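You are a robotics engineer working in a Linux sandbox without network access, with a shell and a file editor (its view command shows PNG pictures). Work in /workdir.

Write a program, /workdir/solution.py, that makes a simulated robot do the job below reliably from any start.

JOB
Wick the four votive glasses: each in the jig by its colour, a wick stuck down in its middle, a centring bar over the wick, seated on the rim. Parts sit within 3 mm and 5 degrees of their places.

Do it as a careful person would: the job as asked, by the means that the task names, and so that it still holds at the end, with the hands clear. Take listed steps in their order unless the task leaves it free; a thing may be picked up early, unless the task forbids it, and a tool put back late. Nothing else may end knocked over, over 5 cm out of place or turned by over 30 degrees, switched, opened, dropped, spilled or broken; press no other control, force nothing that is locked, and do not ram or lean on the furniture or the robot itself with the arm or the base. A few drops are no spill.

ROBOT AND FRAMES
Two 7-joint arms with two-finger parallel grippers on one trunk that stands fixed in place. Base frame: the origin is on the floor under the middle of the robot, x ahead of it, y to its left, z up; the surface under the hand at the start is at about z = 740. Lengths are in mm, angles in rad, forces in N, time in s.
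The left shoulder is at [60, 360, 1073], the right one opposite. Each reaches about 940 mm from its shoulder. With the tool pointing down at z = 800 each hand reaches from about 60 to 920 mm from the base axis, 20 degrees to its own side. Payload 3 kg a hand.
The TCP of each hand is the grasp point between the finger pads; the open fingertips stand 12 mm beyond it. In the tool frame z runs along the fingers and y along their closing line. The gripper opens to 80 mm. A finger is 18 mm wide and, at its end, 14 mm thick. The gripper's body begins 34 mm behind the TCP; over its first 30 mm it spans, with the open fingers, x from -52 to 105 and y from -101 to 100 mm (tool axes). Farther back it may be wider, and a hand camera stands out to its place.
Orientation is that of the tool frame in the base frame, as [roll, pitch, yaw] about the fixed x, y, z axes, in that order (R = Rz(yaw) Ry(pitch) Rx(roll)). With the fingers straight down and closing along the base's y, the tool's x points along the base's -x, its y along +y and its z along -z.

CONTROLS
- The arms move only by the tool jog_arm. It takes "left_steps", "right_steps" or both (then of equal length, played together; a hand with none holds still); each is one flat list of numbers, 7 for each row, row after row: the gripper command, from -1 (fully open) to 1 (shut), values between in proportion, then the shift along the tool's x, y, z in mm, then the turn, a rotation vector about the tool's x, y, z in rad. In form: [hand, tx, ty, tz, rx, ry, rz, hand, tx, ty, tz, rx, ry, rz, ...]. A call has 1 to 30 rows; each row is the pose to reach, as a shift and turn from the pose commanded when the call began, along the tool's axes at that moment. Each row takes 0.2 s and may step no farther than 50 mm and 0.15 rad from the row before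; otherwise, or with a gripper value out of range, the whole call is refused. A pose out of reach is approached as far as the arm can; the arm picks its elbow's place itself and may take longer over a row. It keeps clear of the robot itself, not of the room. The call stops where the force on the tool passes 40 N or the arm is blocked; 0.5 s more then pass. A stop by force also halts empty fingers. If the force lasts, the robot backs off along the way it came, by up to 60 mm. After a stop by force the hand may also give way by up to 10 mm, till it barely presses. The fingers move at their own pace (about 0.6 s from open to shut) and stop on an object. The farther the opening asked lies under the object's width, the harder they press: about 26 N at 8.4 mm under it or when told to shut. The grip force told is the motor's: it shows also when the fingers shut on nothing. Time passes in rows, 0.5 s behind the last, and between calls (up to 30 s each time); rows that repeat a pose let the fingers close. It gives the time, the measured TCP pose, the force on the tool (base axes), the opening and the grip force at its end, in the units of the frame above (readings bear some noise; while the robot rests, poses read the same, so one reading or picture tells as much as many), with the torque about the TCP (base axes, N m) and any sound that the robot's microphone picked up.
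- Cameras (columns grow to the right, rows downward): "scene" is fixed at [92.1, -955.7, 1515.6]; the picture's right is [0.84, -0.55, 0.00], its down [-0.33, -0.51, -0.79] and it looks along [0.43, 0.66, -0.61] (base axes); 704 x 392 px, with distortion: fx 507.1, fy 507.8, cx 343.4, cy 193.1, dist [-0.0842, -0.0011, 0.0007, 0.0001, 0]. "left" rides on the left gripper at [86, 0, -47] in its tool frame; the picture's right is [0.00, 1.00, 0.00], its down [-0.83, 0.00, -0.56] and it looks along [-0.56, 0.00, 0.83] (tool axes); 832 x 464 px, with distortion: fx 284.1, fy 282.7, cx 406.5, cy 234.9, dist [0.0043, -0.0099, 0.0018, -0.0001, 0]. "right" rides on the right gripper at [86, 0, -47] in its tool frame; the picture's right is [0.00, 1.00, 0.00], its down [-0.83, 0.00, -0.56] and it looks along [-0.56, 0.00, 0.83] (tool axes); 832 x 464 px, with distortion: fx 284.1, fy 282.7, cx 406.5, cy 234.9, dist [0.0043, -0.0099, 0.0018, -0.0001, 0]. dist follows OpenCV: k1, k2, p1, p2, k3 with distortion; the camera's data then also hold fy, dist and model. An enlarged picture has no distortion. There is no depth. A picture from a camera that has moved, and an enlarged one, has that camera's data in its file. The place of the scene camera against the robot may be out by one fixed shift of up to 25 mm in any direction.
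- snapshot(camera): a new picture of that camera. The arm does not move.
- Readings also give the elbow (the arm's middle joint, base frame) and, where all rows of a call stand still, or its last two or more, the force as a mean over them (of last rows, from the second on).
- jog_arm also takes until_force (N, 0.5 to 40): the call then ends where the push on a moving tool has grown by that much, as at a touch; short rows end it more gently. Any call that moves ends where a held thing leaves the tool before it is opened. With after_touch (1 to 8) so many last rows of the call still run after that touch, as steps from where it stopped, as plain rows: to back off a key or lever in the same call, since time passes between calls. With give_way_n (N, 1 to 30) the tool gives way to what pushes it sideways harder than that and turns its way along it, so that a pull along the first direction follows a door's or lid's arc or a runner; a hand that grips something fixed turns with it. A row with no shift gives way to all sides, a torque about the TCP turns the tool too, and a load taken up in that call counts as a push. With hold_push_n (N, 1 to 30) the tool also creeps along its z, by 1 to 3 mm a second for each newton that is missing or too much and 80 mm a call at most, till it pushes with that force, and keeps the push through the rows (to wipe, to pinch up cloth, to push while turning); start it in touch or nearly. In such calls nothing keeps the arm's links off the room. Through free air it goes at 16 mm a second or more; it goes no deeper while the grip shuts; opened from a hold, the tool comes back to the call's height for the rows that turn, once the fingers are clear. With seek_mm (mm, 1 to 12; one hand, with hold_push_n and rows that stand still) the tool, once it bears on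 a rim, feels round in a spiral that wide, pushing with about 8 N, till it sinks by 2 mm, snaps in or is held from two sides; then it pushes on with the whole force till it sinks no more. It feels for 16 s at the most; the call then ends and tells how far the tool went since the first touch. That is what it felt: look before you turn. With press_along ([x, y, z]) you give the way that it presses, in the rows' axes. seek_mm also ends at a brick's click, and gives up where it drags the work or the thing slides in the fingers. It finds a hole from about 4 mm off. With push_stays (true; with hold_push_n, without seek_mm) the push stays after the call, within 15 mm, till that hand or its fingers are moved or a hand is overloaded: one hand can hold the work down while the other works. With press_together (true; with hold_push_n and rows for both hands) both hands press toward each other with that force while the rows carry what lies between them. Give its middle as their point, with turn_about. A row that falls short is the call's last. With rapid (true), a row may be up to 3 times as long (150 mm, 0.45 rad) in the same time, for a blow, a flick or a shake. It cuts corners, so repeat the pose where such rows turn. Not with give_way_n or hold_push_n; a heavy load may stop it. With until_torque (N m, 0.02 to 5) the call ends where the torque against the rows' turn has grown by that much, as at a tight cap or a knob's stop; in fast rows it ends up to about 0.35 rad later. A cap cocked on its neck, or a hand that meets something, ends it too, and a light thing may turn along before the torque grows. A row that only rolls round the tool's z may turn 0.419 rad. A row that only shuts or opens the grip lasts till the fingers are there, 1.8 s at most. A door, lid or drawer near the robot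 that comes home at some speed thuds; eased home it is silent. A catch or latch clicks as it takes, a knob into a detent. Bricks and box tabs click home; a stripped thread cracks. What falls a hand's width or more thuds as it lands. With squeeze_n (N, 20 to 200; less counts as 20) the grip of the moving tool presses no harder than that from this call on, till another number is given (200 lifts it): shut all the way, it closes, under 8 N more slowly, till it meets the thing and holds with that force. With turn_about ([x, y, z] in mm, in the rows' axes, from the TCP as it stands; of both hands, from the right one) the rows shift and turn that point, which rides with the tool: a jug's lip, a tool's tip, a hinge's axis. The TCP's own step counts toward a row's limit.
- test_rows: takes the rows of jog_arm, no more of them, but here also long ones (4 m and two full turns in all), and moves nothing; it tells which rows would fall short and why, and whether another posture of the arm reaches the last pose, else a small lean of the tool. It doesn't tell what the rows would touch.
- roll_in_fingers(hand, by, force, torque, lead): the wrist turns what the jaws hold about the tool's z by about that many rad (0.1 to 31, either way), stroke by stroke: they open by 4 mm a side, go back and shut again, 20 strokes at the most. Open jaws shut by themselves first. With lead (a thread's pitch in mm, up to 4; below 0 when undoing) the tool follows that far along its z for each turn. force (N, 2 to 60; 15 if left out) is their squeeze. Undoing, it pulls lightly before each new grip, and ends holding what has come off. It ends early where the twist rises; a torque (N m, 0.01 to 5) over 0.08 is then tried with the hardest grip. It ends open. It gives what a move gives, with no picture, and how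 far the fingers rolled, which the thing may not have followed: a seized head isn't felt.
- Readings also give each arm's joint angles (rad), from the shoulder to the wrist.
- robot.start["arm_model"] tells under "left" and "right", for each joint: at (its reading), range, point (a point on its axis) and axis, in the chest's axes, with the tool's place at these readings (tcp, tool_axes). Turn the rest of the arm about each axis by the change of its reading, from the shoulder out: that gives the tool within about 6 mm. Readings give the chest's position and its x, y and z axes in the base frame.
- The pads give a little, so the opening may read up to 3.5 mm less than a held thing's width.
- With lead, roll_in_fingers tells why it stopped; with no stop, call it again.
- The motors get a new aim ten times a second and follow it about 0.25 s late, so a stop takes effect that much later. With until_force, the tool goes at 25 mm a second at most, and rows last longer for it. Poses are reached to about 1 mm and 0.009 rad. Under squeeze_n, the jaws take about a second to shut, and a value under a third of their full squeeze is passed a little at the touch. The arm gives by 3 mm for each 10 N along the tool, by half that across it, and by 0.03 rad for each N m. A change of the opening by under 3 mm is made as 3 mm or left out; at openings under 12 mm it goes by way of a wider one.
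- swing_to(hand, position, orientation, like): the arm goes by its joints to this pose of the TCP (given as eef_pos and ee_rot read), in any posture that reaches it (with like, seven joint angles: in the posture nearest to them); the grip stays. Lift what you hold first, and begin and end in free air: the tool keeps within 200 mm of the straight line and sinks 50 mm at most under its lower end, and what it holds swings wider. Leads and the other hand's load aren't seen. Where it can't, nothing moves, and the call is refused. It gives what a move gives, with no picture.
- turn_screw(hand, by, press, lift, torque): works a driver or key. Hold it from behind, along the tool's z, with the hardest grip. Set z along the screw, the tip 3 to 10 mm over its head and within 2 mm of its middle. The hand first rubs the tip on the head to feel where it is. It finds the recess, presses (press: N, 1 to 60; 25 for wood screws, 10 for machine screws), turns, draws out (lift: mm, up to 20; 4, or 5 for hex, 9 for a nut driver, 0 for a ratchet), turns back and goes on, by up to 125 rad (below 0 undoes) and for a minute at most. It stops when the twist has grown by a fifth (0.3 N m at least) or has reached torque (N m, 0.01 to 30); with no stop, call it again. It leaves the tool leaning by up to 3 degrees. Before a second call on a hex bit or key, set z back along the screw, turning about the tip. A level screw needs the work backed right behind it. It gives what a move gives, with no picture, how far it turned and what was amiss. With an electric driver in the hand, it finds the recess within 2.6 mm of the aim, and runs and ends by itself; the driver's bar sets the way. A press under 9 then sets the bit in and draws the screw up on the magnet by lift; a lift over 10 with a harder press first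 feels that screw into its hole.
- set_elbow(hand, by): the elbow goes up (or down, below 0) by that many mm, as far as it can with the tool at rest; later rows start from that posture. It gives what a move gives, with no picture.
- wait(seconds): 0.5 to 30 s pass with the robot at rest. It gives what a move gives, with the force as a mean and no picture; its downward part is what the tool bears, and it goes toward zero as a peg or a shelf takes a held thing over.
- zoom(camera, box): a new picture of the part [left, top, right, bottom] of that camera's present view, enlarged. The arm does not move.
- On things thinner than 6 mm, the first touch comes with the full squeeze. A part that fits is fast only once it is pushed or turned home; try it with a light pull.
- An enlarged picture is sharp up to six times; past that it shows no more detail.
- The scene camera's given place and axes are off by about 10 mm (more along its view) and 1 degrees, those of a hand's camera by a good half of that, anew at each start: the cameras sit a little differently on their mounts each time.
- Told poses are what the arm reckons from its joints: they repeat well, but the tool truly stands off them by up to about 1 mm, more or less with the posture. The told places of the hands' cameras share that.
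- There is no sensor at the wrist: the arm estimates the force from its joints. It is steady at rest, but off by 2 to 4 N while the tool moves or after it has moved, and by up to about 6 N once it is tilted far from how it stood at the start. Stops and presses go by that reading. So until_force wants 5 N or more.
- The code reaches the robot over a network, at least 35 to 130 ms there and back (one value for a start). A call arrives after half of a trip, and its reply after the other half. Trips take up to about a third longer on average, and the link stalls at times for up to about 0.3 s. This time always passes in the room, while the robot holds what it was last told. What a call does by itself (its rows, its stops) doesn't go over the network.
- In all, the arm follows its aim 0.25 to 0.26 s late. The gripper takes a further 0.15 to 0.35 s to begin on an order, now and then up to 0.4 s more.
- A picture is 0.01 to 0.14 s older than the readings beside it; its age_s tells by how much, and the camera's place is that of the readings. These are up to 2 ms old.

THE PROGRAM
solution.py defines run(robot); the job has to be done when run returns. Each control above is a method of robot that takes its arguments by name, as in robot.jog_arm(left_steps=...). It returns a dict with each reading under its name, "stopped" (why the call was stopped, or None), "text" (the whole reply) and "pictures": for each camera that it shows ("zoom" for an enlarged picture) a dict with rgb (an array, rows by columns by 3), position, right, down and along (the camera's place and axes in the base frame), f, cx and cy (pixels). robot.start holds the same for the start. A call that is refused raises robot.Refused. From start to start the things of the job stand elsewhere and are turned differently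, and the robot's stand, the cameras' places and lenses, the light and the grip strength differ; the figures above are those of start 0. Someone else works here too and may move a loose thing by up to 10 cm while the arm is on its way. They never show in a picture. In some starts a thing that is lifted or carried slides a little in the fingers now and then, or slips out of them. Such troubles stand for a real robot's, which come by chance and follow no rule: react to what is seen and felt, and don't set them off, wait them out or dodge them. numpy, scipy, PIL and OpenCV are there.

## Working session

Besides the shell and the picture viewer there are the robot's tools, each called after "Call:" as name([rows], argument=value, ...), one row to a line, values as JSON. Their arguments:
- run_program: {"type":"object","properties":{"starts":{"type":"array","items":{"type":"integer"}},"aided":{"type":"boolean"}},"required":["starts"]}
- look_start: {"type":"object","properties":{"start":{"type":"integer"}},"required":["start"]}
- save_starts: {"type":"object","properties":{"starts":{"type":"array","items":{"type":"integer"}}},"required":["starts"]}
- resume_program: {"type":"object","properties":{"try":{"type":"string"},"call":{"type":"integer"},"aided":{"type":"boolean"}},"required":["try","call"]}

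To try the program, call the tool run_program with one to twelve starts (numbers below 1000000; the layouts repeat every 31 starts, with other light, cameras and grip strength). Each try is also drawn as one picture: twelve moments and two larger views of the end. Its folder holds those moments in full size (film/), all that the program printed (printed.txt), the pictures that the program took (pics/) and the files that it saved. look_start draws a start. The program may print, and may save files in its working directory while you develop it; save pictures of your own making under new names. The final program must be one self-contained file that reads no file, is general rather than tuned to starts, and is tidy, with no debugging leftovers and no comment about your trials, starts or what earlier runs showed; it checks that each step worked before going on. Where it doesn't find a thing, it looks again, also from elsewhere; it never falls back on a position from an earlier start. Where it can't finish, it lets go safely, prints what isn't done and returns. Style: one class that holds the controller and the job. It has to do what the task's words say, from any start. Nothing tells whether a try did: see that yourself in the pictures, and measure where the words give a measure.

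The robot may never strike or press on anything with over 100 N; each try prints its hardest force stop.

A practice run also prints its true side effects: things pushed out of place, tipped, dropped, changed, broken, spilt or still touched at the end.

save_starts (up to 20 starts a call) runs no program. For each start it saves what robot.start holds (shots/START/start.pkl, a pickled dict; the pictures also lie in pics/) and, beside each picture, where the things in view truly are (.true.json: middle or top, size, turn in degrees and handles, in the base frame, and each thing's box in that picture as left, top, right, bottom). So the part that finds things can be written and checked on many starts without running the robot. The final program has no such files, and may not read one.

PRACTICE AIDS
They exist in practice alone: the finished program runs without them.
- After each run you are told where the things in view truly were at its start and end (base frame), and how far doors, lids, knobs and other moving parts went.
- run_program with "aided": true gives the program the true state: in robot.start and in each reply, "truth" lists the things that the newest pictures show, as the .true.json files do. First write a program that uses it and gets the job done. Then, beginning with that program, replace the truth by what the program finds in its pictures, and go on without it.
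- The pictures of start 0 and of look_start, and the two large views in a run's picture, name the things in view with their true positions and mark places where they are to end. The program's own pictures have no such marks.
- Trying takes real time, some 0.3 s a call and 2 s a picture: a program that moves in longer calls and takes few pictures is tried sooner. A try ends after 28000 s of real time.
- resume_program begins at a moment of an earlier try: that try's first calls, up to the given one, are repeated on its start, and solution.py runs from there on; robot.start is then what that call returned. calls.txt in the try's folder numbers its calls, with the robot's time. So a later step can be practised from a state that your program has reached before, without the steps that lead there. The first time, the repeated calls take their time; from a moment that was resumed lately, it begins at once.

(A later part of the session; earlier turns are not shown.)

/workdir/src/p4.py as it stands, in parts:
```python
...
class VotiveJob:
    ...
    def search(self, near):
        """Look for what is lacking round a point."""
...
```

```bash
cd /workdir; for d in runs/021_*; do echo $d $(grep -c OFFSET $d/log.txt) $(grep -o "OFFSET.*" $d/log.txt) $(grep -c "> pick_again" $d/log.txt) $(tail -1 $d/log.txt); done; for s in 407 415; do echo == $s; grep -A26 -m1 "OFFSET\|sight_held pinched" runs/021_start$s/log.txt | sed 's/ q \[[^]]*\]//; s/  */ /g' | cut -c1-200 | grep -v found; done
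```

```text
runs/021_start405 0 0 [128 189.2s r281] END 6 real 281 cpu 12
runs/021_start407 0 0 [239 360.6s r1441] END 4 real 1440 cpu 23
runs/021_start412 1 OFFSET bar 0 [165 265.6s r627] END 6 real 627 cpu 13
runs/021_start413 0 0 [146 229.6s r597] END 6 real 597 cpu 13
runs/021_start414 1 OFFSET wick 1 [164 265.5s r759] END 6 real 758 cpu 13
runs/021_start415 1 OFFSET bar 1 [245 391.8s r3027] END 6 real 3027 cpu 22
runs/021_start416 1 OFFSET bar 0 [150 244.4s r603] END 6 real 603 cpu 13
runs/021_start417 1 OFFSET bar 0 [143 226.1s r562] END 6 real 562 cpu 13
runs/021_start418 1 OFFSET wick 2 [164 248.1s r696] END 6 real 696 cpu 13
runs/021_start419 0 0 [119 193.3s r298] END 6 real 297 cpu 13
runs/021_start420 1 OFFSET wick 1 [163 252.1s r677] END 6 real 677 cpu 13
runs/021_start421 0 0 [188 298.0s r743] END 6 real 743 cpu 19
== 407
[128 194.0s r261] fit sight_held pinched x [ 0. -0. -0. -0.09] p [670.62 -26.51 830.61] tilt 0.5 yaw 50.1 sup 0.81 ERR [ 0.55 -0.95 -0.39] truetilt 0
[128 194.0s r261] fit sight_held pinched x [-0. -2.92 0.02 -0.02] p [669.36 -27.93 833.53] tilt 1.0 yaw 50.1 sup 0.81 ERR [ 0.04 -1.47 2.52] truetilt 0
[129 196.0s r263] jog right 6 [670.9, -27.3, 844.4] F [1.3, 0.0, -0.6] w 1.7 33.4
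[130 197.7s r265] jog right 8 {'until_force': 5.5} [670.8, -27.8, 831.3] F [0.7, 0.2, -0.6] w 1.7 33.0 TOUCH
[131 199.7s r268] jog right 7 {'hold_push_n': 13.0} [671.5, -26.9, 831.3] F [-3.4, -2.4, 14.6] w 1.7 32.9
[131 199.7s r268] > let_go right 48
[132 201.1s r272] jog right 1 [671.5, -27.2, 831.1] F [0.7, 0.3, -0.9] w 14.7 0.0
[133 202.3s r279] jog right 3 [670.9, -27.8, 870.9] F [-0.2, 0.5, -1.0] w 14.7 0.0
[133 202.3s r279] SETBACK let_go the right arm did not get there (it fell short)
[133 202.3s r279] > recover the right arm did not get there (it fell short)
[133 202.3s r279] > survey
[134 204.3s r290] jog right 7 [499.3, -208.3, 1041.9] F [0.7, 0.3, -1.7] w 80.0 0.0
[135 206.3s r303] jog right 7 [450.1, -259.7, 1090.2] F [1.2, 0.9, -1.0] w 80.0 0.1
[137 209.1s r332] jog right 7 [598.6, -504.8, 1042.4] F [1.0, -0.2, -0.5] w 80.0 0.0
[138 211.6s r354] jog right 6 [620.7, -540.5, 1035.1] F [0.3, -0.2, 0.0] w 80.0 0.1
[140 214.0s r382] jog right 9 [439.6, -560.4, 1034.8] F [1.8, 0.4, -0.9] w 80.0 0.0
[142 216.1s r412] jog right 3 [389.7, -500.1, 1059.8] F [0.7, 0.6, -0.6] w 80.0 0.1
[143 217.6s r432] jog left 5 [319.4, 200.5, 1020.4] F [1.5, 0.6, -0.5] w 79.8 0.0
[144 219.2s r452] jog left 5 [319.6, 200.4, 1020.3] F [0.9, 1.3, -0.3] w 79.8 0.1
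[146 220.8s r474] jog left 5 [520.0, 219.5, 979.4] F [0.8, 0.1, 1.0] w 79.8 0.0
[147 222.4s r492] jog left 5 [519.9, 219.3, 980.3] F [0.5, -0.1, 0.1] w 79.8 0.0
[149 224.3s r519] jog left 6 [389.7, 370.2, 1059.5] F [0.2, 1.1, -0.3] w 79.8 0.0
[150 226.2s r544] jog right 7 [364.0, -193.6, 1033.5] F [0.9, 0.4, 0.9] w 80.0 0.0
[151 228.0s r571] jog right 6 [360.3, -150.0, 1030.6] F [2.0, -0.8, 0.1] w 80.0 0.0
[153 230.1s r599] jog right 7 [508.7, -394.9, 981.6] F [1.3, 0.1, -0.5] w 80.0 0.2
[154 231.8s r619] jog right 6 [529.4, -430.3, 974.6] F [0.3, 0.1, -0.2] w 80.0 0.1
[156 234.3s r651] jog right 9 [350.5, -449.4, 975.1] F [1.7, 0.1, 0.2] w 80.0 0.1
== 415
[150 245.6s r333] fit sight_held pinched x [ 0. -0.01 0. 0.3 ] p [670.15 22.81 830.8 ] tilt 0.1 yaw 49.9 sup 0.77 ERR [-1.87 0.91 0.8 ] truetilt 0
[150 245.6s r333] fit sight_held pinched x [ 0. -4.3 0.05 0.27] p [667.93 20.12 835.17] tilt 2.8 yaw 49.9 sup 0.81 ERR [-2.7 -0.11 5.12] truetilt 0
[151 247.7s r335] jog right 6 [669.2, 24.2, 842.7] F [-0.2, 0.6, -0.6] w 1.8 41.1
[152 249.6s r338] jog right 8 {'until_force': 5.5} [669.1, 24.4, 830.9] F [0.4, 1.6, 2.5] w 1.8 41.0 TOUCH
[153 251.6s r341] jog right 7 {'hold_push_n': 13.0} [670.3, 24.9, 830.8] F [-1.8, -0.3, 13.7] w 1.8 41.1
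[153 251.6s r341] > let_go right 48
[154 253.4s r350] jog right 1 [670.2, 24.7, 830.7] F [0.2, 0.7, 0.0] w 14.7 0.1
[155 254.6s r367] jog right 3 [669.1, 23.3, 870.6] F [1.0, 0.0, 1.1] w 14.7 0.0
[155 254.6s r367] SETBACK let_go the right arm did not get there (it fell short)
[155 254.6s r367] > recover the right arm did not get there (it fell short)
[155 254.6s r367] > survey
[156 256.8s r395] jog right 8 [495.3, -203.8, 1046.2] F [0.0, 1.0, -0.3] w 79.4 0.0
[157 258.9s r426] jog right 7 [450.8, -260.0, 1090.8] F [0.4, -0.2, -0.1] w 79.4 0.2
[159 261.1s r464] jog right 7 [600.5, -504.5, 1042.0] F [-0.3, 1.2, 1.9] w 79.4 0.1
[160 262.9s r489] jog right 6 [620.7, -540.0, 1034.6] F [1.0, 0.7, 1.0] w 79.4 0.0
[162 265.5s r526] jog right 9 [440.2, -560.4, 1035.5] F [0.6, 0.9, -0.2] w 79.4 0.2
[163 265.5s r533] > stick_wick [yellow blue pink green]
[163 265.5s r533] > pick right wick[ 603.37 -257.36 740. ]
[164 268.9s r578] jog right 6 [547.9, -359.0, 922.4] F [-0.1, 0.0, 0.6] w 24.0 0.1
[165 270.5s r606] jog right 5 [603.3, -256.9, 864.5] F [0.3, -0.6, 0.3] w 24.0 0.0
[166 270.5s r611] fit sight wick x [11.97 -1.23] p [ 615.34 -258.59 740. ] tilt 0.0 yaw 0.0 sup 0.19 ERR [-23.66 91.41 -4. ] truetilt 0
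[166 270.5s r611] SETBACK pick a wick is no longer where it was seen
[166 270.5s r611] > recover a wick is no longer where it was seen
[167 271.9s r629] jog right 3 [603.2, -257.2, 903.9] F [0.5, 0.4, 0.0] w 24.0 0.0
[167 271.9s r629] > search [ 603.37 -257.36 740. ]
[168 274.2s r661] jog right 8 [574.0, -263.2, 960.2] F [0.8, -0.2, -0.3] w 80.1 0.0
```

```bash
cd /workdir && for s in 405 419 413 414 418; do echo == $s; grep -A400 -m1 "sight_held pinched" runs/021_start$s/log.txt | sed 's/ q \[[^]]*\]//; s/  */ /g; s/truetilt/tt/; s/jog right/j/' | cut -c1-150 | grep -v "found\|picked\|sight_held\|sight_rim\|let_go" | sed '/> pick right bar/,$d' ; grep -A2 "> pick right bar" runs/021_start$s/log.txt | tail -2 | cut -c1-40; done
```

```text
== 405
[110 162.1s r244] j 6 [620.1, -128.0, 842.7] F [-0.3, 0.3, 3.3] w 1.7 22.3
[111 163.8s r247] j 8 {'until_force': 5.5} [620.4, -127.9, 831.4] F [-0.3, 0.8, 2.4] w 1.7 22.0 TOUCH
[112 165.7s r249] j 7 {'hold_push_n': 13.0} [621.1, -127.6, 830.9] F [-0.9, -0.2, 13.6] w 1.7 22.8
[113 167.3s r251] j 1 [621.0, -127.7, 830.9] F [0.8, 1.0, 1.6] w 14.7 0.0
[114 168.5s r252] j 3 [619.9, -128.8, 872.9] F [-1.6, 0.2, 1.4] w 14.7 0.0
[115 168.5s r253] fit set_wick_down wick x [-0.13 -0.06] p [ 619.5 -127.79 754. ] tilt 0.0 yaw 0.0 sup 0.84 ERR [-0.5 0.21 0. ] tt 0
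[115 168.5s r253] > lay_bar [green]
[116 170.8s r255]   jog right 8  [541.9,
[117 172.9s r257]   jog right 7  [473.5,
== 419
[102 164.6s r256] j 6 [620.9, -76.9, 843.7] F [1.9, -1.0, 0.4] w 1.8 24.6
[103 166.4s r258] j 8 {'until_force': 5.5} [621.2, -76.8, 830.9] F [0.2, -0.4, 1.6] w 1.8 25.1 TOUCH
[104 168.5s r261] j 7 {'hold_push_n': 13.0} [621.5, -76.4, 830.8] F [-0.8, -0.4, 11.6] w 1.8 25.0
[105 170.3s r263] j 1 [621.5, -76.5, 830.7] F [0.4, 0.4, 1.1] w 14.8 0.0
[106 171.5s r265] j 3 [621.0, -77.1, 873.5] F [1.2, -0.7, 2.3] w 14.8 0.1
[107 171.5s r267] fit set_wick_down wick x [-0.3 -0.12] p [620.92 -76.28 754. ] tilt 0.0 yaw 0.0 sup 0.88 ERR [-0.08 0.72 0. ] tt 0
[107 171.5s r267] > lay_bar [green]
[108 174.9s r269]   jog right 9  [570.9,
[109 177.9s r271]   jog right 8  [548.1,
== 413
[128 199.8s r287] j 6 [620.0, -27.6, 843.3] F [-0.9, 0.9, 2.5] w 1.6 29.3
[129 201.5s r289] j 8 {'until_force': 5.5} [619.7, -28.1, 830.9] F [-0.5, 0.9, 1.5] w 1.6 28.7 TOUCH
[130 203.6s r291] j 7 {'hold_push_n': 13.0} [620.9, -27.6, 830.9] F [-4.1, -1.3, 14.0] w 1.6 29.1
[131 205.3s r297] j 1 [620.8, -27.8, 830.8] F [-0.5, 1.0, 1.3] w 14.6 0.0
[132 206.7s r305] j 3 [619.6, -28.0, 873.7] F [-0.5, -0.3, 1.5] w 14.6 0.1
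[133 206.7s r308] fit set_wick_down wick x [-0.58 -1.29] p [619.25 -28.26 754. ] tilt 0.0 yaw 0.0 sup 0.83 ERR [-0.75 0.74 0. ] tt 0
[133 206.7s r308] > lay_bar [green]
[134 210.0s r337]   jog right 8  [755.7,
[135 213.0s r372]   jog right 8  [823.5,
== 414
[137 224.5s r324] j 6 [621.2, -26.9, 843.1] F [1.8, -1.5, -0.2] w 1.6 39.6
[137 224.5s r324] OFFSET wick
[138 225.4s r325] j 1 [626.0, -24.9, 843.4] F [1.5, -1.2, -1.2] w 1.6 40.1
[139 227.2s r327] j 8 {'until_force': 5.5} [626.0, -23.2, 830.9] F [0.7, 0.0, 2.1] w 1.6 39.9 TOUCH
[140 229.3s r331] j 7 {'hold_push_n': 13.0} [626.7, -23.3, 830.9] F [-0.8, -1.3, 13.4] w 1.6 40.4
[141 230.9s r339] j 1 [626.5, -23.3, 830.9] F [0.8, -0.9, 0.2] w 14.6 0.0
[142 232.1s r354] j 3 [626.2, -24.1, 872.0] F [1.7, -1.9, -0.7] w 14.6 0.1
[143 232.1s r361] fit set_wick_down wick x [5.38 3.12] p [626.15 -23.2 754. ] tilt 0.0 yaw 0.0 sup 0.91 ERR [0.15 0.8 0. ] tt 0
[143 232.1s r361] > stick_wick [yellow blue pink green]
[143 232.1s r361] > pick_again right green wick
[144 233.7s r374] j 2 [626.7, -23.2, 875.3] F [0.5, -2.2, 1.1] w 23.6 0.1
[145 236.1s r399] j 5 [625.4, -23.5, 830.6] F [0.8, -2.0, -0.1] w 1.6 40.2
[146 237.3s r400] j 2 [620.5, -27.1, 838.6] F [1.9, -0.4, 0.5] w 1.6 40.1
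[147 238.9s r402] j 8 {'until_force': 5.5} [620.6, -26.6, 830.6] F [1.4, -0.4, -0.2] w 1.6 39.7 TOUCH
[148 241.0s r405] j 7 {'hold_push_n': 13.0} [621.1, -26.5, 830.6] F [-1.2, -1.3, 13.1] w 1.6 40.0
[149 242.5s r417] j 1 [621.0, -26.6, 830.5] F [1.5, -0.9, 0.1] w 14.6 0.1
[150 243.7s r430] j 3 [619.7, -26.7, 872.2] F [1.4, -0.4, 0.1] w 14.6 0.1
[151 243.7s r435] fit set_wick_down wick x [0.12 0.21] p [620.96 -25.91 754. ] tilt 0.0 yaw 0.0 sup 0.91 ERR [-0.04 1.09 0. ] tt 0
[151 243.7s r435] > lay_bar [green]
[152 246.0s r466]   jog right 7  [579.4,
[153 248.1s r495]   jog right 7  [538.8,
== 418
[130 200.4s r281] j 6 [617.3, -126.1, 842.6] F [-0.6, -1.1, 0.5] w 1.6 41.9
[130 200.4s r281] OFFSET wick
[131 201.9s r283] j 1 [622.0, -121.8, 842.6] F [-0.3, -2.2, -0.5] w 1.6 42.4
[132 203.6s r284] j 8 {'until_force': 5.5} [621.8, -122.5, 831.0] F [0.3, -0.5, 0.8] w 1.6 42.3 TOUCH
[133 205.6s r287] j 7 {'hold_push_n': 13.0} [622.7, -122.1, 830.7] F [-1.9, -1.5, 13.1] w 1.6 41.5
[134 207.2s r294] j 1 [622.6, -122.2, 830.7] F [-1.1, 0.2, -0.5] w 14.5 0.1
[135 208.4s r306] j 3 [622.2, -123.3, 871.4] F [-0.1, -1.0, -0.9] w 14.5 0.1
[136 208.4s r308] fit set_wick_down wick x [4.65 5.16] p [ 621.31 -121.29 754. ] tilt 0.0 yaw 0.0 sup 0.94 ERR [-3.69 -0.29 0. ] tt 0
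[136 208.4s r308] > stick_wick [yellow blue pink green]
[136 208.4s r308] > pick_again right green wick
[137 210.1s r324] j 2 [621.1, -121.1, 876.2] F [0.1, -1.0, -0.9] w 23.6 0.0
[138 212.5s r343] j 5 [621.6, -120.4, 831.8] F [0.1, -0.8, 0.0] w 1.6 41.9
[139 213.4s r345] j 2 [617.0, -126.1, 840.1] F [0.3, -0.6, -0.9] w 1.6 42.3
[140 215.0s r347] j 8 {'until_force': 5.5} [617.0, -125.5, 831.6] F [-0.7, -0.3, -0.1] w 1.6 41.9 TOUCH
[141 217.0s r350] j 7 {'hold_push_n': 13.0} [617.4, -125.4, 831.4] F [-3.5, -2.6, 12.5] w 1.6 42.5
[142 218.6s r359] j 1 [617.3, -125.4, 831.3] F [-1.2, -1.0, -1.2] w 14.5 0.0
[143 219.8s r374] j 3 [616.9, -126.1, 872.7] F [0.3, -0.7, -1.3] w 14.5 0.1
[144 219.8s r376] fit set_wick_down wick x [-1.48 2.16] p [ 615.26 -123.41 754. ] tilt 0.0 yaw 0.0 sup 0.90 ERR [-2.74 1.59 0. ] tt 0
[144 219.8s r376] > stick_wick [yellow blue pink green]
[144 219.8s r376] > pick_again right green wick
[145 221.0s r391] j 2 [615.1, -122.8, 875.6] F [-0.4, -1.7, -2.1] w 23.6 0.1
[146 223.4s r411] j 5 [615.1, -122.8, 831.6] F [0.4, -0.8, -0.7] w 1.6 42.0
[147 224.3s r413] j 2 [617.1, -125.9, 839.7] F [-0.4, -0.8, -0.6] w 1.6 42.2
[148 225.9s r415] j 8 {'until_force': 5.5} [617.5, -126.4, 831.1] F [-0.5, 0.3, -0.3] w 1.6 41.6 TOUCH
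[149 227.9s r418] j 7 {'hold_push_n': 13.0} [618.3, -125.8, 831.1] F [-1.6, -1.8, 11.3] w 1.6 41.6
[150 229.4s r427] j 1 [618.2, -126.0, 831.0] F [-0.4, -0.8, -0.9] w 14.5 0.1
[151 230.5s r444] j 3 [616.6, -126.4, 872.5] F [-0.5, -0.2, -0.9] w 14.5 0.1
[152 230.5s r447] fit set_wick_down wick x [-1.06 0.83] p [ 615.72 -125.63 754. ] tilt 0.0 yaw 0.0 sup 0.91 ERR [-3.28 0.37 0. ] tt 0
[152 230.5s r447] > lay_bar [green]
[153 232.6s r473]   jog right 6  [499.8,
[154 234.2s r494]   jog right 5  [479.9,
```

```bash
cd /workdir && cat > dev/slow.py <<'E'
import re,glob,sys
for f in sorted(glob.glob('/workdir/runs/0*/log.txt')):
    L=open(f).read().split('\n')
    idx=[i for i,l in enumerate(L) if "'hold_push_n': 1" in l and re.search(r' w 1\.\d ',l)]
    if not idx: continue
    i=idx[0]
    J=[(float(m[1]),float(m[2])) for l in L[i:] if 'jog' in l and (m:=re.match(r'\[\d+ ([\d.]+)s r(\d+)',l))][:7]
    print(f.split('/')[3], re.sub(r' q \[[^]]*\]','',L[i].split('jog right')[1])[:130], ' '.join(f'{(b[1]-a[1])/(b[0]-a[0]):.0f}' for a,b in zip(J,J[1:])))
E
python3 dev/slow.py; ls runs/00[3-9]* runs/01[1-5]* -d; for r in 013 014 015; do echo == $r; head -c 1500 runs/${r}_*/printed.txt; done
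```

```text
017_start26  2 {'hold_push_n': 1.5} [620.1, -177.1, 831.1] F [-1.1, -0.2, 3.6] w 1.6 22.7 68 75 70 67 60 80
017_start6  2 {'hold_push_n': 1.5} [620.0, -126.1, 830.8] F [-0.1, -2.6, 4.1] w 1.7 32.8 22 42 48 54 28 39
021_start405  7 {'hold_push_n': 13.0} [621.1, -127.6, 830.9] F [-0.9, -0.2, 13.6] w 1.7 22.8 1 1 1 1 1 1
021_start407  7 {'hold_push_n': 13.0} [671.5, -26.9, 831.3] F [-3.4, -2.4, 14.6] w 1.7 32.9 3 6 6 6 10 9
021_start412  7 {'hold_push_n': 13.0} [671.5, -26.3, 830.0] F [-1.0, -0.5, 12.7] w 1.6 30.2 8 12 13 12 14 12
021_start413  7 {'hold_push_n': 13.0} [620.9, -27.6, 830.9] F [-4.1, -1.3, 14.0] w 1.6 29.1 4 6 10 12 12 12
021_start414  7 {'hold_push_n': 13.0} [626.7, -23.3, 830.9] F [-0.8, -1.3, 13.4] w 1.6 40.4 5 13 13 10 1 1
021_start415  7 {'hold_push_n': 13.0} [670.3, 24.9, 830.8] F [-1.8, -0.3, 13.7] w 1.8 41.1 5 14 13 15 17 14
021_start416  7 {'hold_push_n': 13.0} [621.2, -78.1, 829.9] F [-0.9, 1.7, 12.9] w 1.7 37.3 5 12 13 11 13 14
021_start417  7 {'hold_push_n': 13.0} [670.3, -77.0, 830.3] F [-1.1, -0.3, 13.0] w 1.9 22.1 4 9 10 10 13 11
021_start418  7 {'hold_push_n': 13.0} [622.7, -122.1, 830.7] F [-1.9, -1.5, 13.1] w 1.6 41.5 4 10 11 8 2 1
021_start419  7 {'hold_push_n': 13.0} [621.5, -76.4, 830.8] F [-0.8, -0.4, 11.6] w 1.8 25.0 1 2 1 1 1 2
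021_start420  7 {'hold_push_n': 13.0} [676.9, -23.9, 830.4] F [-1.7, -2.0, 13.2] w 1.8 31.0 5 15 16 7 1 1
021_start421  7 {'hold_push_n': 13.0} [672.0, -76.7, 830.6] F [-1.4, -2.3, 11.8] w 1.9 21.3 8 15 15 18 16 15
runs/003_start0
runs/004_start0
runs/005_start0
runs/005_start31
runs/005_start62
runs/006_start0
runs/007_start0
runs/008_start0
runs/009_start0
runs/011_start0
runs/012_start1
runs/012_start20
runs/012_start26
runs/012_start6
runs/013_start6
runs/014_start6
runs/015_start6
== 013
J 1 0 227.4 [618.7, -126.9, 834.2] [1.1, 0.0, 0.5] None real 1.9
  [('glass', 620, -127, 779, 0), (' wick', 620, -127, 800, 0)]
J 1 -6 228.9 [618.4, -126.5, 840.3] [0.8, -1.3, -0.7] None real 2.8
  [('glass', 620, -127, 779, 0), (' wick', 619, -127, 806, 0)]
J 1 6 230.4 [619.3, -125.9, 834.1] [-0.3, -0.3, 1.0] None real 3.2
  [('glass', 620, -127, 779, 0), (' wick', 620, -126, 800, 0)]
J 0.6 0 231.9 [619.3, -126.0, 834.1] [-0.3, -0.3, 0.8] None real 2.7
J 0.6 -45 233.5 [618.9, -125.9, 879.8] [0.4, -0.6, -2.3] None real 2.7
  [('glass', 620, -127, 779, 0), (' wick', 620, -126, 800, 0)]
235.2 real 1.8
236.8 real 1.6
238.4 real 1.6
240.0 real 1.5
241.6 real 1.5
243.2 real 1.4
== 014
J 0.625 0 227.8 [618.6, -126.9, 834.2] [1.1, 0.0, 0.5] None real 14.3
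J 0.625 -45 229.6 [619.2, -125.6, 879.5] [-1.5, -2.4, -1.6] None real 28.2
  [('glass', 620, -127, 779, 0), (' wick', 620, -127, 800, 0)]
231.3 real 26.2
232.9 real 27.7
234.5 real 27.2
236.1 real 29.5
237.7 real 33.7
239.3 real 33.6
240.9 real 30.1
242.5 real 34.6
J 0.625 45 244.1 [619.1, -126.5, 834.2] [1.1, 0.0, 1.1] None real 28.9
J 1 0 245.5 [619.1, -126.5, 834.2] [1.1, 0.1, 1.1] None real 10.2
J 1 -6 246.9 [619.0, -126.3, 840.3] [0.5, 0.4, -2.5] None real 3.2
  [('glass', 620, -127, 779, 0), (' wick', 619, -127, 806, 0)]
248.6 real 2.8
250.2 real 3.2
251.8 real 2.9
== 015
open 227.8 [618.6, -126.9, 834.2] [1.1, 0.0, 0.5] real 15.5
side 229.4 [614.9, -114.7, 834.6] [-0.2, -3.1, -0.8] real 15.2
  [('glass', 620, -127, 779, 0), (' wick', 618, -123, 801, 6)]
back 230.9 [618.8, -126.2, 834.4] [-0.5, -1.0, -0.9] real 13.5
  [('glass', 620, -127, 779, 0), (' wick', 620, -127, 800, 0)]
after side push wait real 17.7
press 238.5 [619.7, -126.1, 834.2] [-1.1, -3.1, 12.5] real 5.7
open 240.3 [619.7, -126.2, 834.1] [1.2, -1.2, -1.2] real 19.1
f12 ease0 wait real 21.4
  [('glass', 620, -127, 779, 0), (' wick', 619, -127, 800, 0)]
press 248.8 [619.9, -126.5, 833.0] [-1.8, -1.9, 10.4] real 5.4
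ease 250.0 [619.9, -126.6, 833.0] [0.1, -1.2, 0.4] real 2.9
open 251.3 [619.9, -126.6, 833.0] [0.0, -1.1, 0.1] real 17.0
f12 ease1 wait real 27.2
  [('glass', 620, -127, 779, 0), (' wick', 620, -128, 800, 0)]
press 258.7 [620.5, -126.3, 833.2] [-3.2, -1.2, 10.4] real 5.7
ease 259.9 [620.0, -126.9, 835.9] [-0.7, -1.4, -0.5] real 2.7
open 261.2 [620.1, -127.0, 835.8] [-0.5, -1.4, -0.6] real 22.4
f12 ease1.5 wait real 21.0
  [('glass', 620, -127, 779, 0), (' wick', 619, -128, 800, 0)]
press 269.8 [620.9, -125.5, 832.6] [-1.7, -2.3, 19.1] real 5.1
ease 271.0 [620.1, -126.9, 832.6] [2.2, 0.2, 0.8] real 3.0
open 272.4 [620.1, -126.9, 832.6] [2.2, -0.1, 0.2] real 17.9
f20 ease1 wait real 25.6
  [('glass', 620, -127, 779, 0), (' wick', 618, -128, 800, 0)]
```

View /workdir/dev/leaf.png

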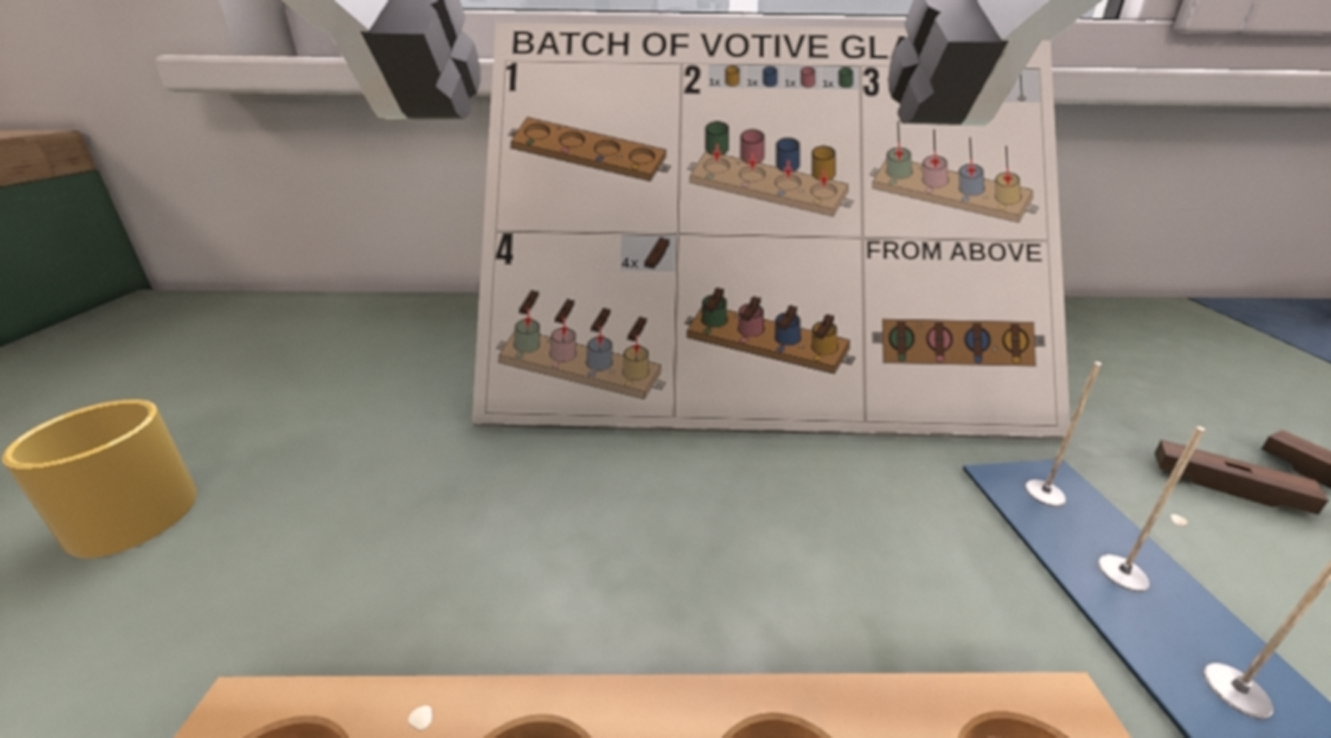

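```bash
cd /workdir && sed -n 100,110p runs/021_start419/calls.txt | cut -c1-160; cat > solution.py <<'E'
import time, numpy as np
def run(robot):
    def T():
        r=robot.snapshot(camera='scene')
        print('  ',[(t['name'][-5:],*t['centre'],t['tilt'],t['yaw'],{k:v for k,v in t.items() if k not in('name','centre','tilt','yaw','size','box','foot_top_z')}) for t in r['truth'] if abs(t['centre'][1]+77)<20 and t['centre'][0]<700])
    def J(g,z,n=1,y=0,**k):
        t=time.time(); r=robot.jog_arm(right_steps=[v for i in range(n) for v in (g,0,y*(i+1)/n,z*(i+1)/n,0,0,0)],**k)
        print('J',g,z,y,k,r['time_s'],r['right_eef_pos'],r['right_contact_force'],r['right_gripper_width'],r['stopped'],'real %.1f'%(time.time()-t),[l for l in r['text'].split('\n') if not l.startswith(('left','right','chest','time'))])
    T(); J(.63,0); J(.63,0)
    z=robot.wait(seconds=0.5)['right_eef_pos'][2]
    J(.63,z-831,3); J(.63,0); J(.63,0,2,y=10); T(); J(.63,0,2,y=-10); T()
    J(1,0); J(1,-6,3,until_force=5); T(); J(1,6,3); J(.63,0); J(.63,0); T()
    J(1,0); J(1,0,8,hold_push_n=26); J(1,0,8,hold_push_n=26); T(); J(1,-14,7,until_force=35); T()
E
```

```text
100 162.5 s jog_arm
101 162.7 s zoom
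102 164.6 s jog_arm
103 166.4 s jog_arm
104 168.5 s jog_arm
105 170.3 s jog_arm
106 171.5 s jog_arm
107 171.6 s zoom
108 174.9 s jog_arm
109 177.9 s jog_arm
110 178.1 s zoom
```

Call:
resume_program(try="021_start419", call=106, aided=true)

```text
start 419: the program ran to its end; ended at 193 s after 23 calls; force stops 0; side effects: vo wick0 is still touched; picture: runs/022_start419/film.png
truly, at the start (base frame, mm): green votive glass middle [689.0, 45.0, 771.0], turned -127.0 degrees; votive wick middle [653.0, -448.0, 790.0], turned -91.0 degrees; centring bar middle [548.0, -625.0, 748.0], turned 53.0 degrees; pink votive glass middle [487.0, -99.0, 771.0], turned 77.0 degrees; votive wick middle [707.0, -449.0, 790.0], turned -91.0 degrees; centring bar middle [626.0, -619.0, 748.0], turned -107.0 degrees; blue votive glass middle [529.0, 111.0, 771.0], turned -58.0 degrees; votive wick middle [761.0, -450.0, 790.0], turned -91.0 degrees; centring bar middle [712.0, -633.0, 748.0], turned -87.0 degrees; yellow votive glass middle [783.0, -113.0, 771.0], turned 57.0 degrees; votive wick middle [815.0, -452.0, 790.0], turned -91.0 degrees; centring bar middle [798.0, -599.0, 748.0], turned 124.0 degrees; release board middle [733.0, -450.0, 742.0], turned -91.0 degrees; leaflet middle [960.0, -138.0, 873.0], turned -89.0 degrees
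truly, at the end (base frame, mm): green votive glass middle [620.0, -78.0, 779.0], turned -137.0 degrees; votive wick middle [620.0, -78.0, 801.0], turned -68.0 degrees; centring bar middle [548.0, -625.0, 748.0], turned 53.0 degrees; pink votive glass middle [621.0, -161.0, 779.0], turned 67.0 degrees; votive wick middle [707.0, -449.0, 790.0], turned -91.0 degrees; centring bar middle [626.0, -619.0, 748.0], turned -107.0 degrees; blue votive glass middle [621.0, -245.0, 779.0], turned -88.0 degrees; votive wick middle [761.0, -450.0, 790.0], turned -91.0 degrees; centring bar middle [712.0, -633.0, 748.0], turned -87.0 degrees; yellow votive glass middle [621.0, -329.0, 779.0], turned 47.0 degrees; votive wick middle [815.0, -452.0, 790.0], turned -91.0 degrees; centring bar middle [798.0, -599.0, 748.0], turned 124.0 degrees; leaflet middle [960.0, -138.0, 873.0], turned -89.0 degrees; release board middle [733.0, -450.0, 742.0], turned -91.0 degrees
   [('glass', 621.0, -77.0, 779.0, 0, -137.0, {}), (' wick', 621.0, -77.0, 800.0, 0, -66.0, {})]
J 0.63 0 0 {} 172.5 [621.0, -77.0, 873.1] [0.1, -0.4, 2.4] 14.8 None real 0.7 []
J 0.63 0 0 {} 173.3 [621.0, -77.0, 873.2] [0.0, -0.4, 2.5] 14.8 None real 0.7 []
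J 0.63 42.200000000000045 0 {} 175.8 [620.6, -76.1, 831.2] [1.4, -1.0, 1.8] 14.8 None real 1.0 []
J 0.63 0 0 {} 176.6 [620.6, -76.5, 831.3] [1.3, -1.0, 1.8] 14.8 None real 0.7 []
J 0.63 0 10 {} 177.7 [614.4, -69.2, 831.3] [2.5, -1.8, 0.5] 14.8 None real 1.0 []
   [('glass', 621.0, -77.0, 779.0, 0, -137.0, {}), (' wick', 619.0, -75.0, 800.0, 3, -66.0, {})]
J 0.63 0 -10 {} 178.8 [621.0, -77.2, 831.4] [-0.2, 0.2, 1.5] 14.8 None real 1.0 []
   [('glass', 621.0, -77.0, 779.0, 0, -137.0, {}), (' wick', 621.0, -77.0, 800.0, 0, -66.0, {})]
J 1 0 0 {} 180.0 [620.8, -77.0, 831.3] [-0.5, 0.2, 1.6] 1.8 None real 1.2 []
J 1 -6 0 {'until_force': 5} 181.2 [620.7, -77.4, 837.3] [-0.8, 0.9, -0.3] 1.8 None real 1.8 []
   [('glass', 621.0, -77.0, 779.0, 0, -137.0, {}), (' wick', 621.0, -77.0, 806.0, 0, -67.0, {})]
J 1 6 0 {} 182.6 [620.7, -76.6, 831.9] [-0.3, -0.5, 1.6] 1.8 None real 1.8 []
J 0.63 0 0 {} 183.8 [620.7, -76.7, 831.8] [-0.2, -0.8, 1.8] 14.8 None real 1.5 []
J 0.63 0 0 {} 184.6 [620.7, -76.7, 831.8] [-0.2, -0.7, 1.8] 14.8 None real 0.9 []
   [('glass', 621.0, -77.0, 779.0, 0, -137.0, {}), (' wick', 620.0, -77.0, 800.0, 0, -67.0, {})]
J 1 0 0 {} 185.8 [620.7, -76.7, 831.8] [-0.1, -0.8, 1.7] 1.8 None real 1.4 []
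J 1 0 0 {'hold_push_n': 26} 188.0 [623.1, -75.0, 830.4] [-2.3, -2.0, 26.0] 1.8 None real 3.6 []
J 1 0 0 {'hold_push_n': 26} 190.3 [623.2, -75.0, 830.4] [-2.2, -1.8, 26.0] 1.8 None real 3.7 []
   [('glass', 621.0, -77.0, 779.0, 0, -137.0, {}), (' wick', 622.0, -76.0, 799.0, 2, -68.0, {})]
J 1 -14 0 {'until_force': 35} 192.4 [620.8, -77.0, 831.7] [0.7, -1.2, -0.5] 1.8 None real 4.0 []
   [('glass', 620.0, -78.0, 779.0, 0, -137.0, {}), (' wick', 620.0, -78.0, 801.0, 2, -68.0, {})]
```

```bash
cd /workdir && grep -A30 "> lay_bar" runs/021_start419/log.txt | grep jog | cut -c1-120; python3 - <<'E'
s=open('solution.py').read()
a=s.index("    T(); J(.63,0)")
s=s[:a]+'''    z=robot.wait(seconds=0.5)['right_eef_pos'][2]
    J(.63,z-831,3); J(1,0)
    for f in (16,22,26,30):
        J(1,0,14,hold_push_n=f); T(); J(1,-10-f/2,9,until_force=35); T(); J(1,12,4,until_force=5)
'''
open('solution.py','w').write(s)
E
```

```text
[108 174.9s r269]   jog right 9  [570.9, -454.5, 872.5] F [1.4, -2.2, 0.6] w 33.8 0.1 q [-0.76  0.29  0.56  2.33 -0.28  
[109 177.9s r271]   jog right 8  [548.1, -625.3, 796.0] F [1.4, -1.2, 1.0] w 33.8 0.1 q [-0.91  0.54  0.38  2.17 -0.41  
[111 180.6s r275]   jog right 5  [547.6, -625.2, 758.4] F [0.8, -0.5, 1.4] w 17.6 24.9 q [-0.87  0.63  0.33  2.14 -0.46 
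[112 183.2s r280]   jog right 9  [586.6, -333.1, 844.8] F [-0.4, -1.4, 1.8] w 17.6 25.1 q [-0.41  0.36  0.44  2.3  -0.29
[113 185.4s r284]   jog right 8  [620.9, -76.0, 877.9] F [2.3, -1.6, 1.4] w 17.6 24.9 q [ 0.07  0.53  0.42  1.91 -0.3   
[115 188.4s r290]   jog right 9 {'until_force': 7.0} [621.0, -76.5, 832.3] F [0.5, -0.4, 1.3] w 17.6 25.2 q [ 0.11  0.61
[116 190.5s r293]   jog right 7 {'hold_push_n': 11.0} [621.1, -76.6, 824.1] F [-1.4, -1.5, 10.3] w 17.6 25.3 q [ 0.12  0
[117 192.1s r295]   jog right 1  [621.1, -76.7, 824.1] F [0.6, -0.1, 1.2] w 29.5 0.0 q [ 0.12  0.63  0.37  1.9  -0.36  0
[118 193.3s r296]   jog right 3  [620.9, -76.6, 873.5] F [1.3, -1.6, 0.8] w 29.5 0.1 q [ 0.09  0.54  0.4   1.91 -0.3   0
```

Call:
resume_program(try="021_start419", call=106, aided=true)

```text
start 419: the program ran to its end; ended at 206 s after 23 calls; force stops 0; side effects: vo wick0 is still touched; picture: runs/023_start419/film.png
truly, at the start (base frame, mm): green votive glass middle [689.0, 45.0, 771.0], turned -127.0 degrees; votive wick middle [653.0, -448.0, 790.0], turned -91.0 degrees; centring bar middle [548.0, -625.0, 748.0], turned 53.0 degrees; pink votive glass middle [487.0, -99.0, 771.0], turned 77.0 degrees; votive wick middle [707.0, -449.0, 790.0], turned -91.0 degrees; centring bar middle [626.0, -619.0, 748.0], turned -107.0 degrees; blue votive glass middle [529.0, 111.0, 771.0], turned -58.0 degrees; votive wick middle [761.0, -450.0, 790.0], turned -91.0 degrees; centring bar middle [712.0, -633.0, 748.0], turned -87.0 degrees; yellow votive glass middle [783.0, -113.0, 771.0], turned 57.0 degrees; votive wick middle [815.0, -452.0, 790.0], turned -91.0 degrees; centring bar middle [798.0, -599.0, 748.0], turned 124.0 degrees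; release board middle [733.0, -450.0, 742.0], turned -91.0 degrees; leaflet middle [960.0, -138.0, 873.0], turned -89.0 degrees
truly, at the end (base frame, mm): green votive glass middle [620.0, -78.0, 779.0], turned -138.0 degrees; votive wick middle [619.0, -79.0, 800.0], turned -71.0 degrees; centring bar middle [548.0, -625.0, 748.0], turned 53.0 degrees; pink votive glass middle [621.0, -161.0, 779.0], turned 67.0 degrees; votive wick middle [707.0, -449.0, 790.0], turned -91.0 degrees; centring bar middle [626.0, -619.0, 748.0], turned -107.0 degrees; blue votive glass middle [621.0, -245.0, 779.0], turned -88.0 degrees; votive wick middle [761.0, -450.0, 790.0], turned -91.0 degrees; centring bar middle [712.0, -633.0, 748.0], turned -87.0 degrees; yellow votive glass middle [621.0, -329.0, 779.0], turned 47.0 degrees; votive wick middle [815.0, -452.0, 790.0], turned -91.0 degrees; centring bar middle [798.0, -599.0, 748.0], turned 124.0 degrees; leaflet middle [960.0, -138.0, 873.0], turned -89.0 degrees; release board middle [733.0, -450.0, 742.0], turned -91.0 degrees
 as was asked; the commanded pose now lies on the row's line, as far along as the tool got"]
J 1 0 0 {'hold_push_n': 22} 186.2 [622.7, -75.4, 830.9] [-3.7, -2.6, 21.9] 1.8 None real 5.4 []
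   [('glass', 621.0, -77.0, 779.0, 0, -137.0, {}), (' wick', 621.0, -76.0, 799.0, 2, -68.0, {})]
J 1 -21.0 0 {'until_force': 35} 188.7 [620.6, -76.2, 841.2] [0.8, 0.1, 0.3] 1.8 None real 4.0 []
   [('glass', 620.0, -77.0, 779.0, 0, -137.0, {}), (' wick', 619.0, -77.0, 810.0, 2, -69.0, {})]
J 1 12 0 {'until_force': 5} 190.5 [620.9, -76.8, 831.6] [0.7, -0.8, 2.8] 1.8 stopped in row 4 (right hand): the force on the tool changed by as much as was asked; the commanded pose now lies on the row's line, as far along as the tool got real 2.4 ["stopped in row 4 (right hand): the force on the tool changed by as much as was asked; the commanded pose now lies on the row's line, as far along as the tool got"]
J 1 0 0 {'hold_push_n': 26} 193.9 [623.5, -75.4, 830.4] [-3.2, -1.9, 26.0] 1.8 None real 5.5 []
   [('glass', 621.0, -77.0, 779.0, 0, -137.0, {}), (' wick', 621.0, -77.0, 799.0, 3, -69.0, {})]
J 1 -23.0 0 {'until_force': 35} 196.5 [620.5, -76.9, 841.1] [1.8, -0.2, -2.7] 1.8 None real 4.1 []
   [('glass', 620.0, -78.0, 779.0, 0, -138.0, {}), (' wick', 619.0, -78.0, 810.0, 2, -70.0, {})]
J 1 12 0 {'until_force': 5} 198.3 [620.7, -76.7, 831.3] [0.1, -0.6, 1.8] 1.8 stopped in row 4 (right hand): the force on the tool changed by as much as was asked; the commanded pose now lies on the row's line, as far along as the tool got real 2.7 ["stopped in row 4 (right hand): the force on the tool changed by as much as was asked; the commanded pose now lies on the row's line, as far along as the tool got"]
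J 1 0 0 {'hold_push_n': 30} 201.7 [623.2, -75.2, 828.2] [-0.8, 0.3, 29.5] 1.8 None real 5.7 []
   [('glass', 620.0, -78.0, 779.0, 0, -138.0, {}), (' wick', 621.0, -77.0, 799.0, 4, -70.0, {})]
J 1 -25.0 0 {'until_force': 35} 204.3 [620.5, -76.8, 838.6] [-1.2, -0.8, -0.8] 1.8 None real 3.5 []
   [('glass', 620.0, -78.0, 779.0, 0, -138.0, {}), (' wick', 619.0, -78.0, 809.0, 3, -70.0, {})]
J 1 12 0 {'until_force': 5} 206.0 [620.9, -77.1, 829.3] [0.8, -0.8, 2.4] 1.8 stopped in row 4 (right hand): the force on the tool changed by as much as was asked; the commanded pose now lies on the row's line, as far along as the tool got real 2.6 ["stopped in row 4 (right hand): the force on the tool changed by as much as was asked; the commanded pose now lies on the row's line, as far along as the tool got"]
```

```bash
cd /workdir && python3 - <<'E'
s=open('solution.py').read()
a=s.index("    z=robot.wait")
s=s[:a]+'''    T(); J(1,-13,4,until_force=35); T(); J(1,10,4,until_force=5)
    for f in (18,27):
        J(1,0,12,hold_push_n=f); T(); J(1,-8-f/2,7,until_force=35); T(); J(1,10,4,until_force=5)
'''
s=s.replace(",r['stopped'],",",bool(r['stopped']),").replace("'chest','time'","'chest','time','stopped'")
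open('solution.py','w').write(s)
E
```

```text
(no output)
```

Call:
resume_program(try="021_start419", call=116, aided=true)

```text
start 419: the program ran to its end; ended at 208 s after 14 calls; force stops 0; side effects: vo green is still touched; vo bar0 is still touched; picture: runs/024_start419/film.png
truly, at the start (base frame, mm): green votive glass middle [689.0, 45.0, 771.0], turned -127.0 degrees; votive wick middle [653.0, -448.0, 790.0], turned -91.0 degrees; centring bar middle [548.0, -625.0, 748.0], turned 53.0 degrees; pink votive glass middle [487.0, -99.0, 771.0], turned 77.0 degrees; votive wick middle [707.0, -449.0, 790.0], turned -91.0 degrees; centring bar middle [626.0, -619.0, 748.0], turned -107.0 degrees; blue votive glass middle [529.0, 111.0, 771.0], turned -58.0 degrees; votive wick middle [761.0, -450.0, 790.0], turned -91.0 degrees; centring bar middle [712.0, -633.0, 748.0], turned -87.0 degrees; yellow votive glass middle [783.0, -113.0, 771.0], turned 57.0 degrees; votive wick middle [815.0, -452.0, 790.0], turned -91.0 degrees; centring bar middle [798.0, -599.0, 748.0], turned 124.0 degrees; release board middle [733.0, -450.0, 742.0], turned -91.0 degrees; leaflet middle [960.0, -138.0, 873.0], turned -89.0 degrees
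truly, at the end (base frame, mm): green votive glass middle [621.0, -77.0, 779.0], turned -137.0 degrees; votive wick middle [620.0, -77.0, 800.0], turned -66.0 degrees; centring bar middle [620.0, -77.0, 814.0], turned 0.0 degrees; pink votive glass middle [621.0, -161.0, 779.0], turned 67.0 degrees; votive wick middle [707.0, -449.0, 790.0], turned -91.0 degrees; centring bar middle [626.0, -619.0, 748.0], turned -107.0 degrees; blue votive glass middle [621.0, -245.0, 779.0], turned -88.0 degrees; votive wick middle [761.0, -450.0, 790.0], turned -91.0 degrees; centring bar middle [712.0, -633.0, 748.0], turned -87.0 degrees; yellow votive glass middle [621.0, -329.0, 779.0], turned 47.0 degrees; votive wick middle [815.0, -452.0, 790.0], turned -91.0 degrees; centring bar middle [798.0, -599.0, 748.0], turned 124.0 degrees; leaflet middle [960.0, -138.0, 873.0], turned -89.0 degrees; release board middle [733.0, -450.0, 742.0], turned -91.0 degrees
   [('glass', 621.0, -77.0, 779.0, 0, -137.0, {}), (' wick', 621.0, -77.0, 800.0, 0, -66.0, {}), ('g bar', 621.0, -77.0, 814.0, 0, 0.0, {})]
J 1 -13 0 {'until_force': 35} 192.0 [621.0, -76.6, 832.9] [0.3, -0.7, -1.4] 17.6 False real 2.1 []
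   [('glass', 621.0, -77.0, 779.0, 0, -137.0, {}), (' wick', 621.0, -77.0, 800.0, 0, -66.0, {}), ('g bar', 621.0, -77.0, 823.0, 0, 0.0, {})]
J 1 10 0 {'until_force': 5} 193.9 [621.1, -76.6, 824.1] [-0.2, -1.8, 3.4] 17.6 True real 2.3 []
J 1 0 0 {'hold_push_n': 18} 196.9 [621.5, -76.2, 823.8] [-3.2, -4.8, 17.2] 17.6 False real 5.6 []
   [('glass', 621.0, -77.0, 779.0, 0, -137.0, {}), (' wick', 621.0, -77.0, 800.0, 0, -66.0, {}), ('g bar', 621.0, -77.0, 814.0, 0, 0.0, {})]
J 1 -17.0 0 {'until_force': 35} 199.1 [620.7, -76.2, 833.7] [1.1, -0.6, 0.4] 17.6 False real 7.2 []
   [('glass', 621.0, -77.0, 779.0, 0, -137.0, {}), (' wick', 621.0, -77.0, 800.0, 0, -66.0, {}), ('g bar', 621.0, -76.0, 824.0, 1, 0.0, {})]
J 1 10 0 {'until_force': 5} 200.7 [620.7, -76.3, 824.1] [0.3, -0.4, 3.6] 17.6 False real 7.8 []
J 1 0 0 {'hold_push_n': 27} 203.7 [621.3, -76.0, 822.2] [-5.2, -5.3, 26.4] 17.6 False real 20.3 []
   [('glass', 621.0, -77.0, 779.0, 0, -137.0, {}), (' wick', 621.0, -77.0, 800.0, 0, -66.0, {}), ('g bar', 621.0, -76.0, 814.0, 1, 0.0, {})]
J 1 -21.5 0 {'until_force': 35} 205.9 [621.2, -76.5, 832.0] [1.2, -0.3, 0.4] 17.6 False real 17.6 []
   [('glass', 621.0, -77.0, 779.0, 0, -137.0, {}), (' wick', 620.0, -77.0, 800.0, 0, -66.0, {}), ('g bar', 620.0, -77.0, 823.0, 2, 0.0, {})]
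J 1 10 0 {'until_force': 5} 207.7 [620.8, -77.0, 822.6] [-1.0, -0.3, 2.8] 17.6 True real 17.9 []
```

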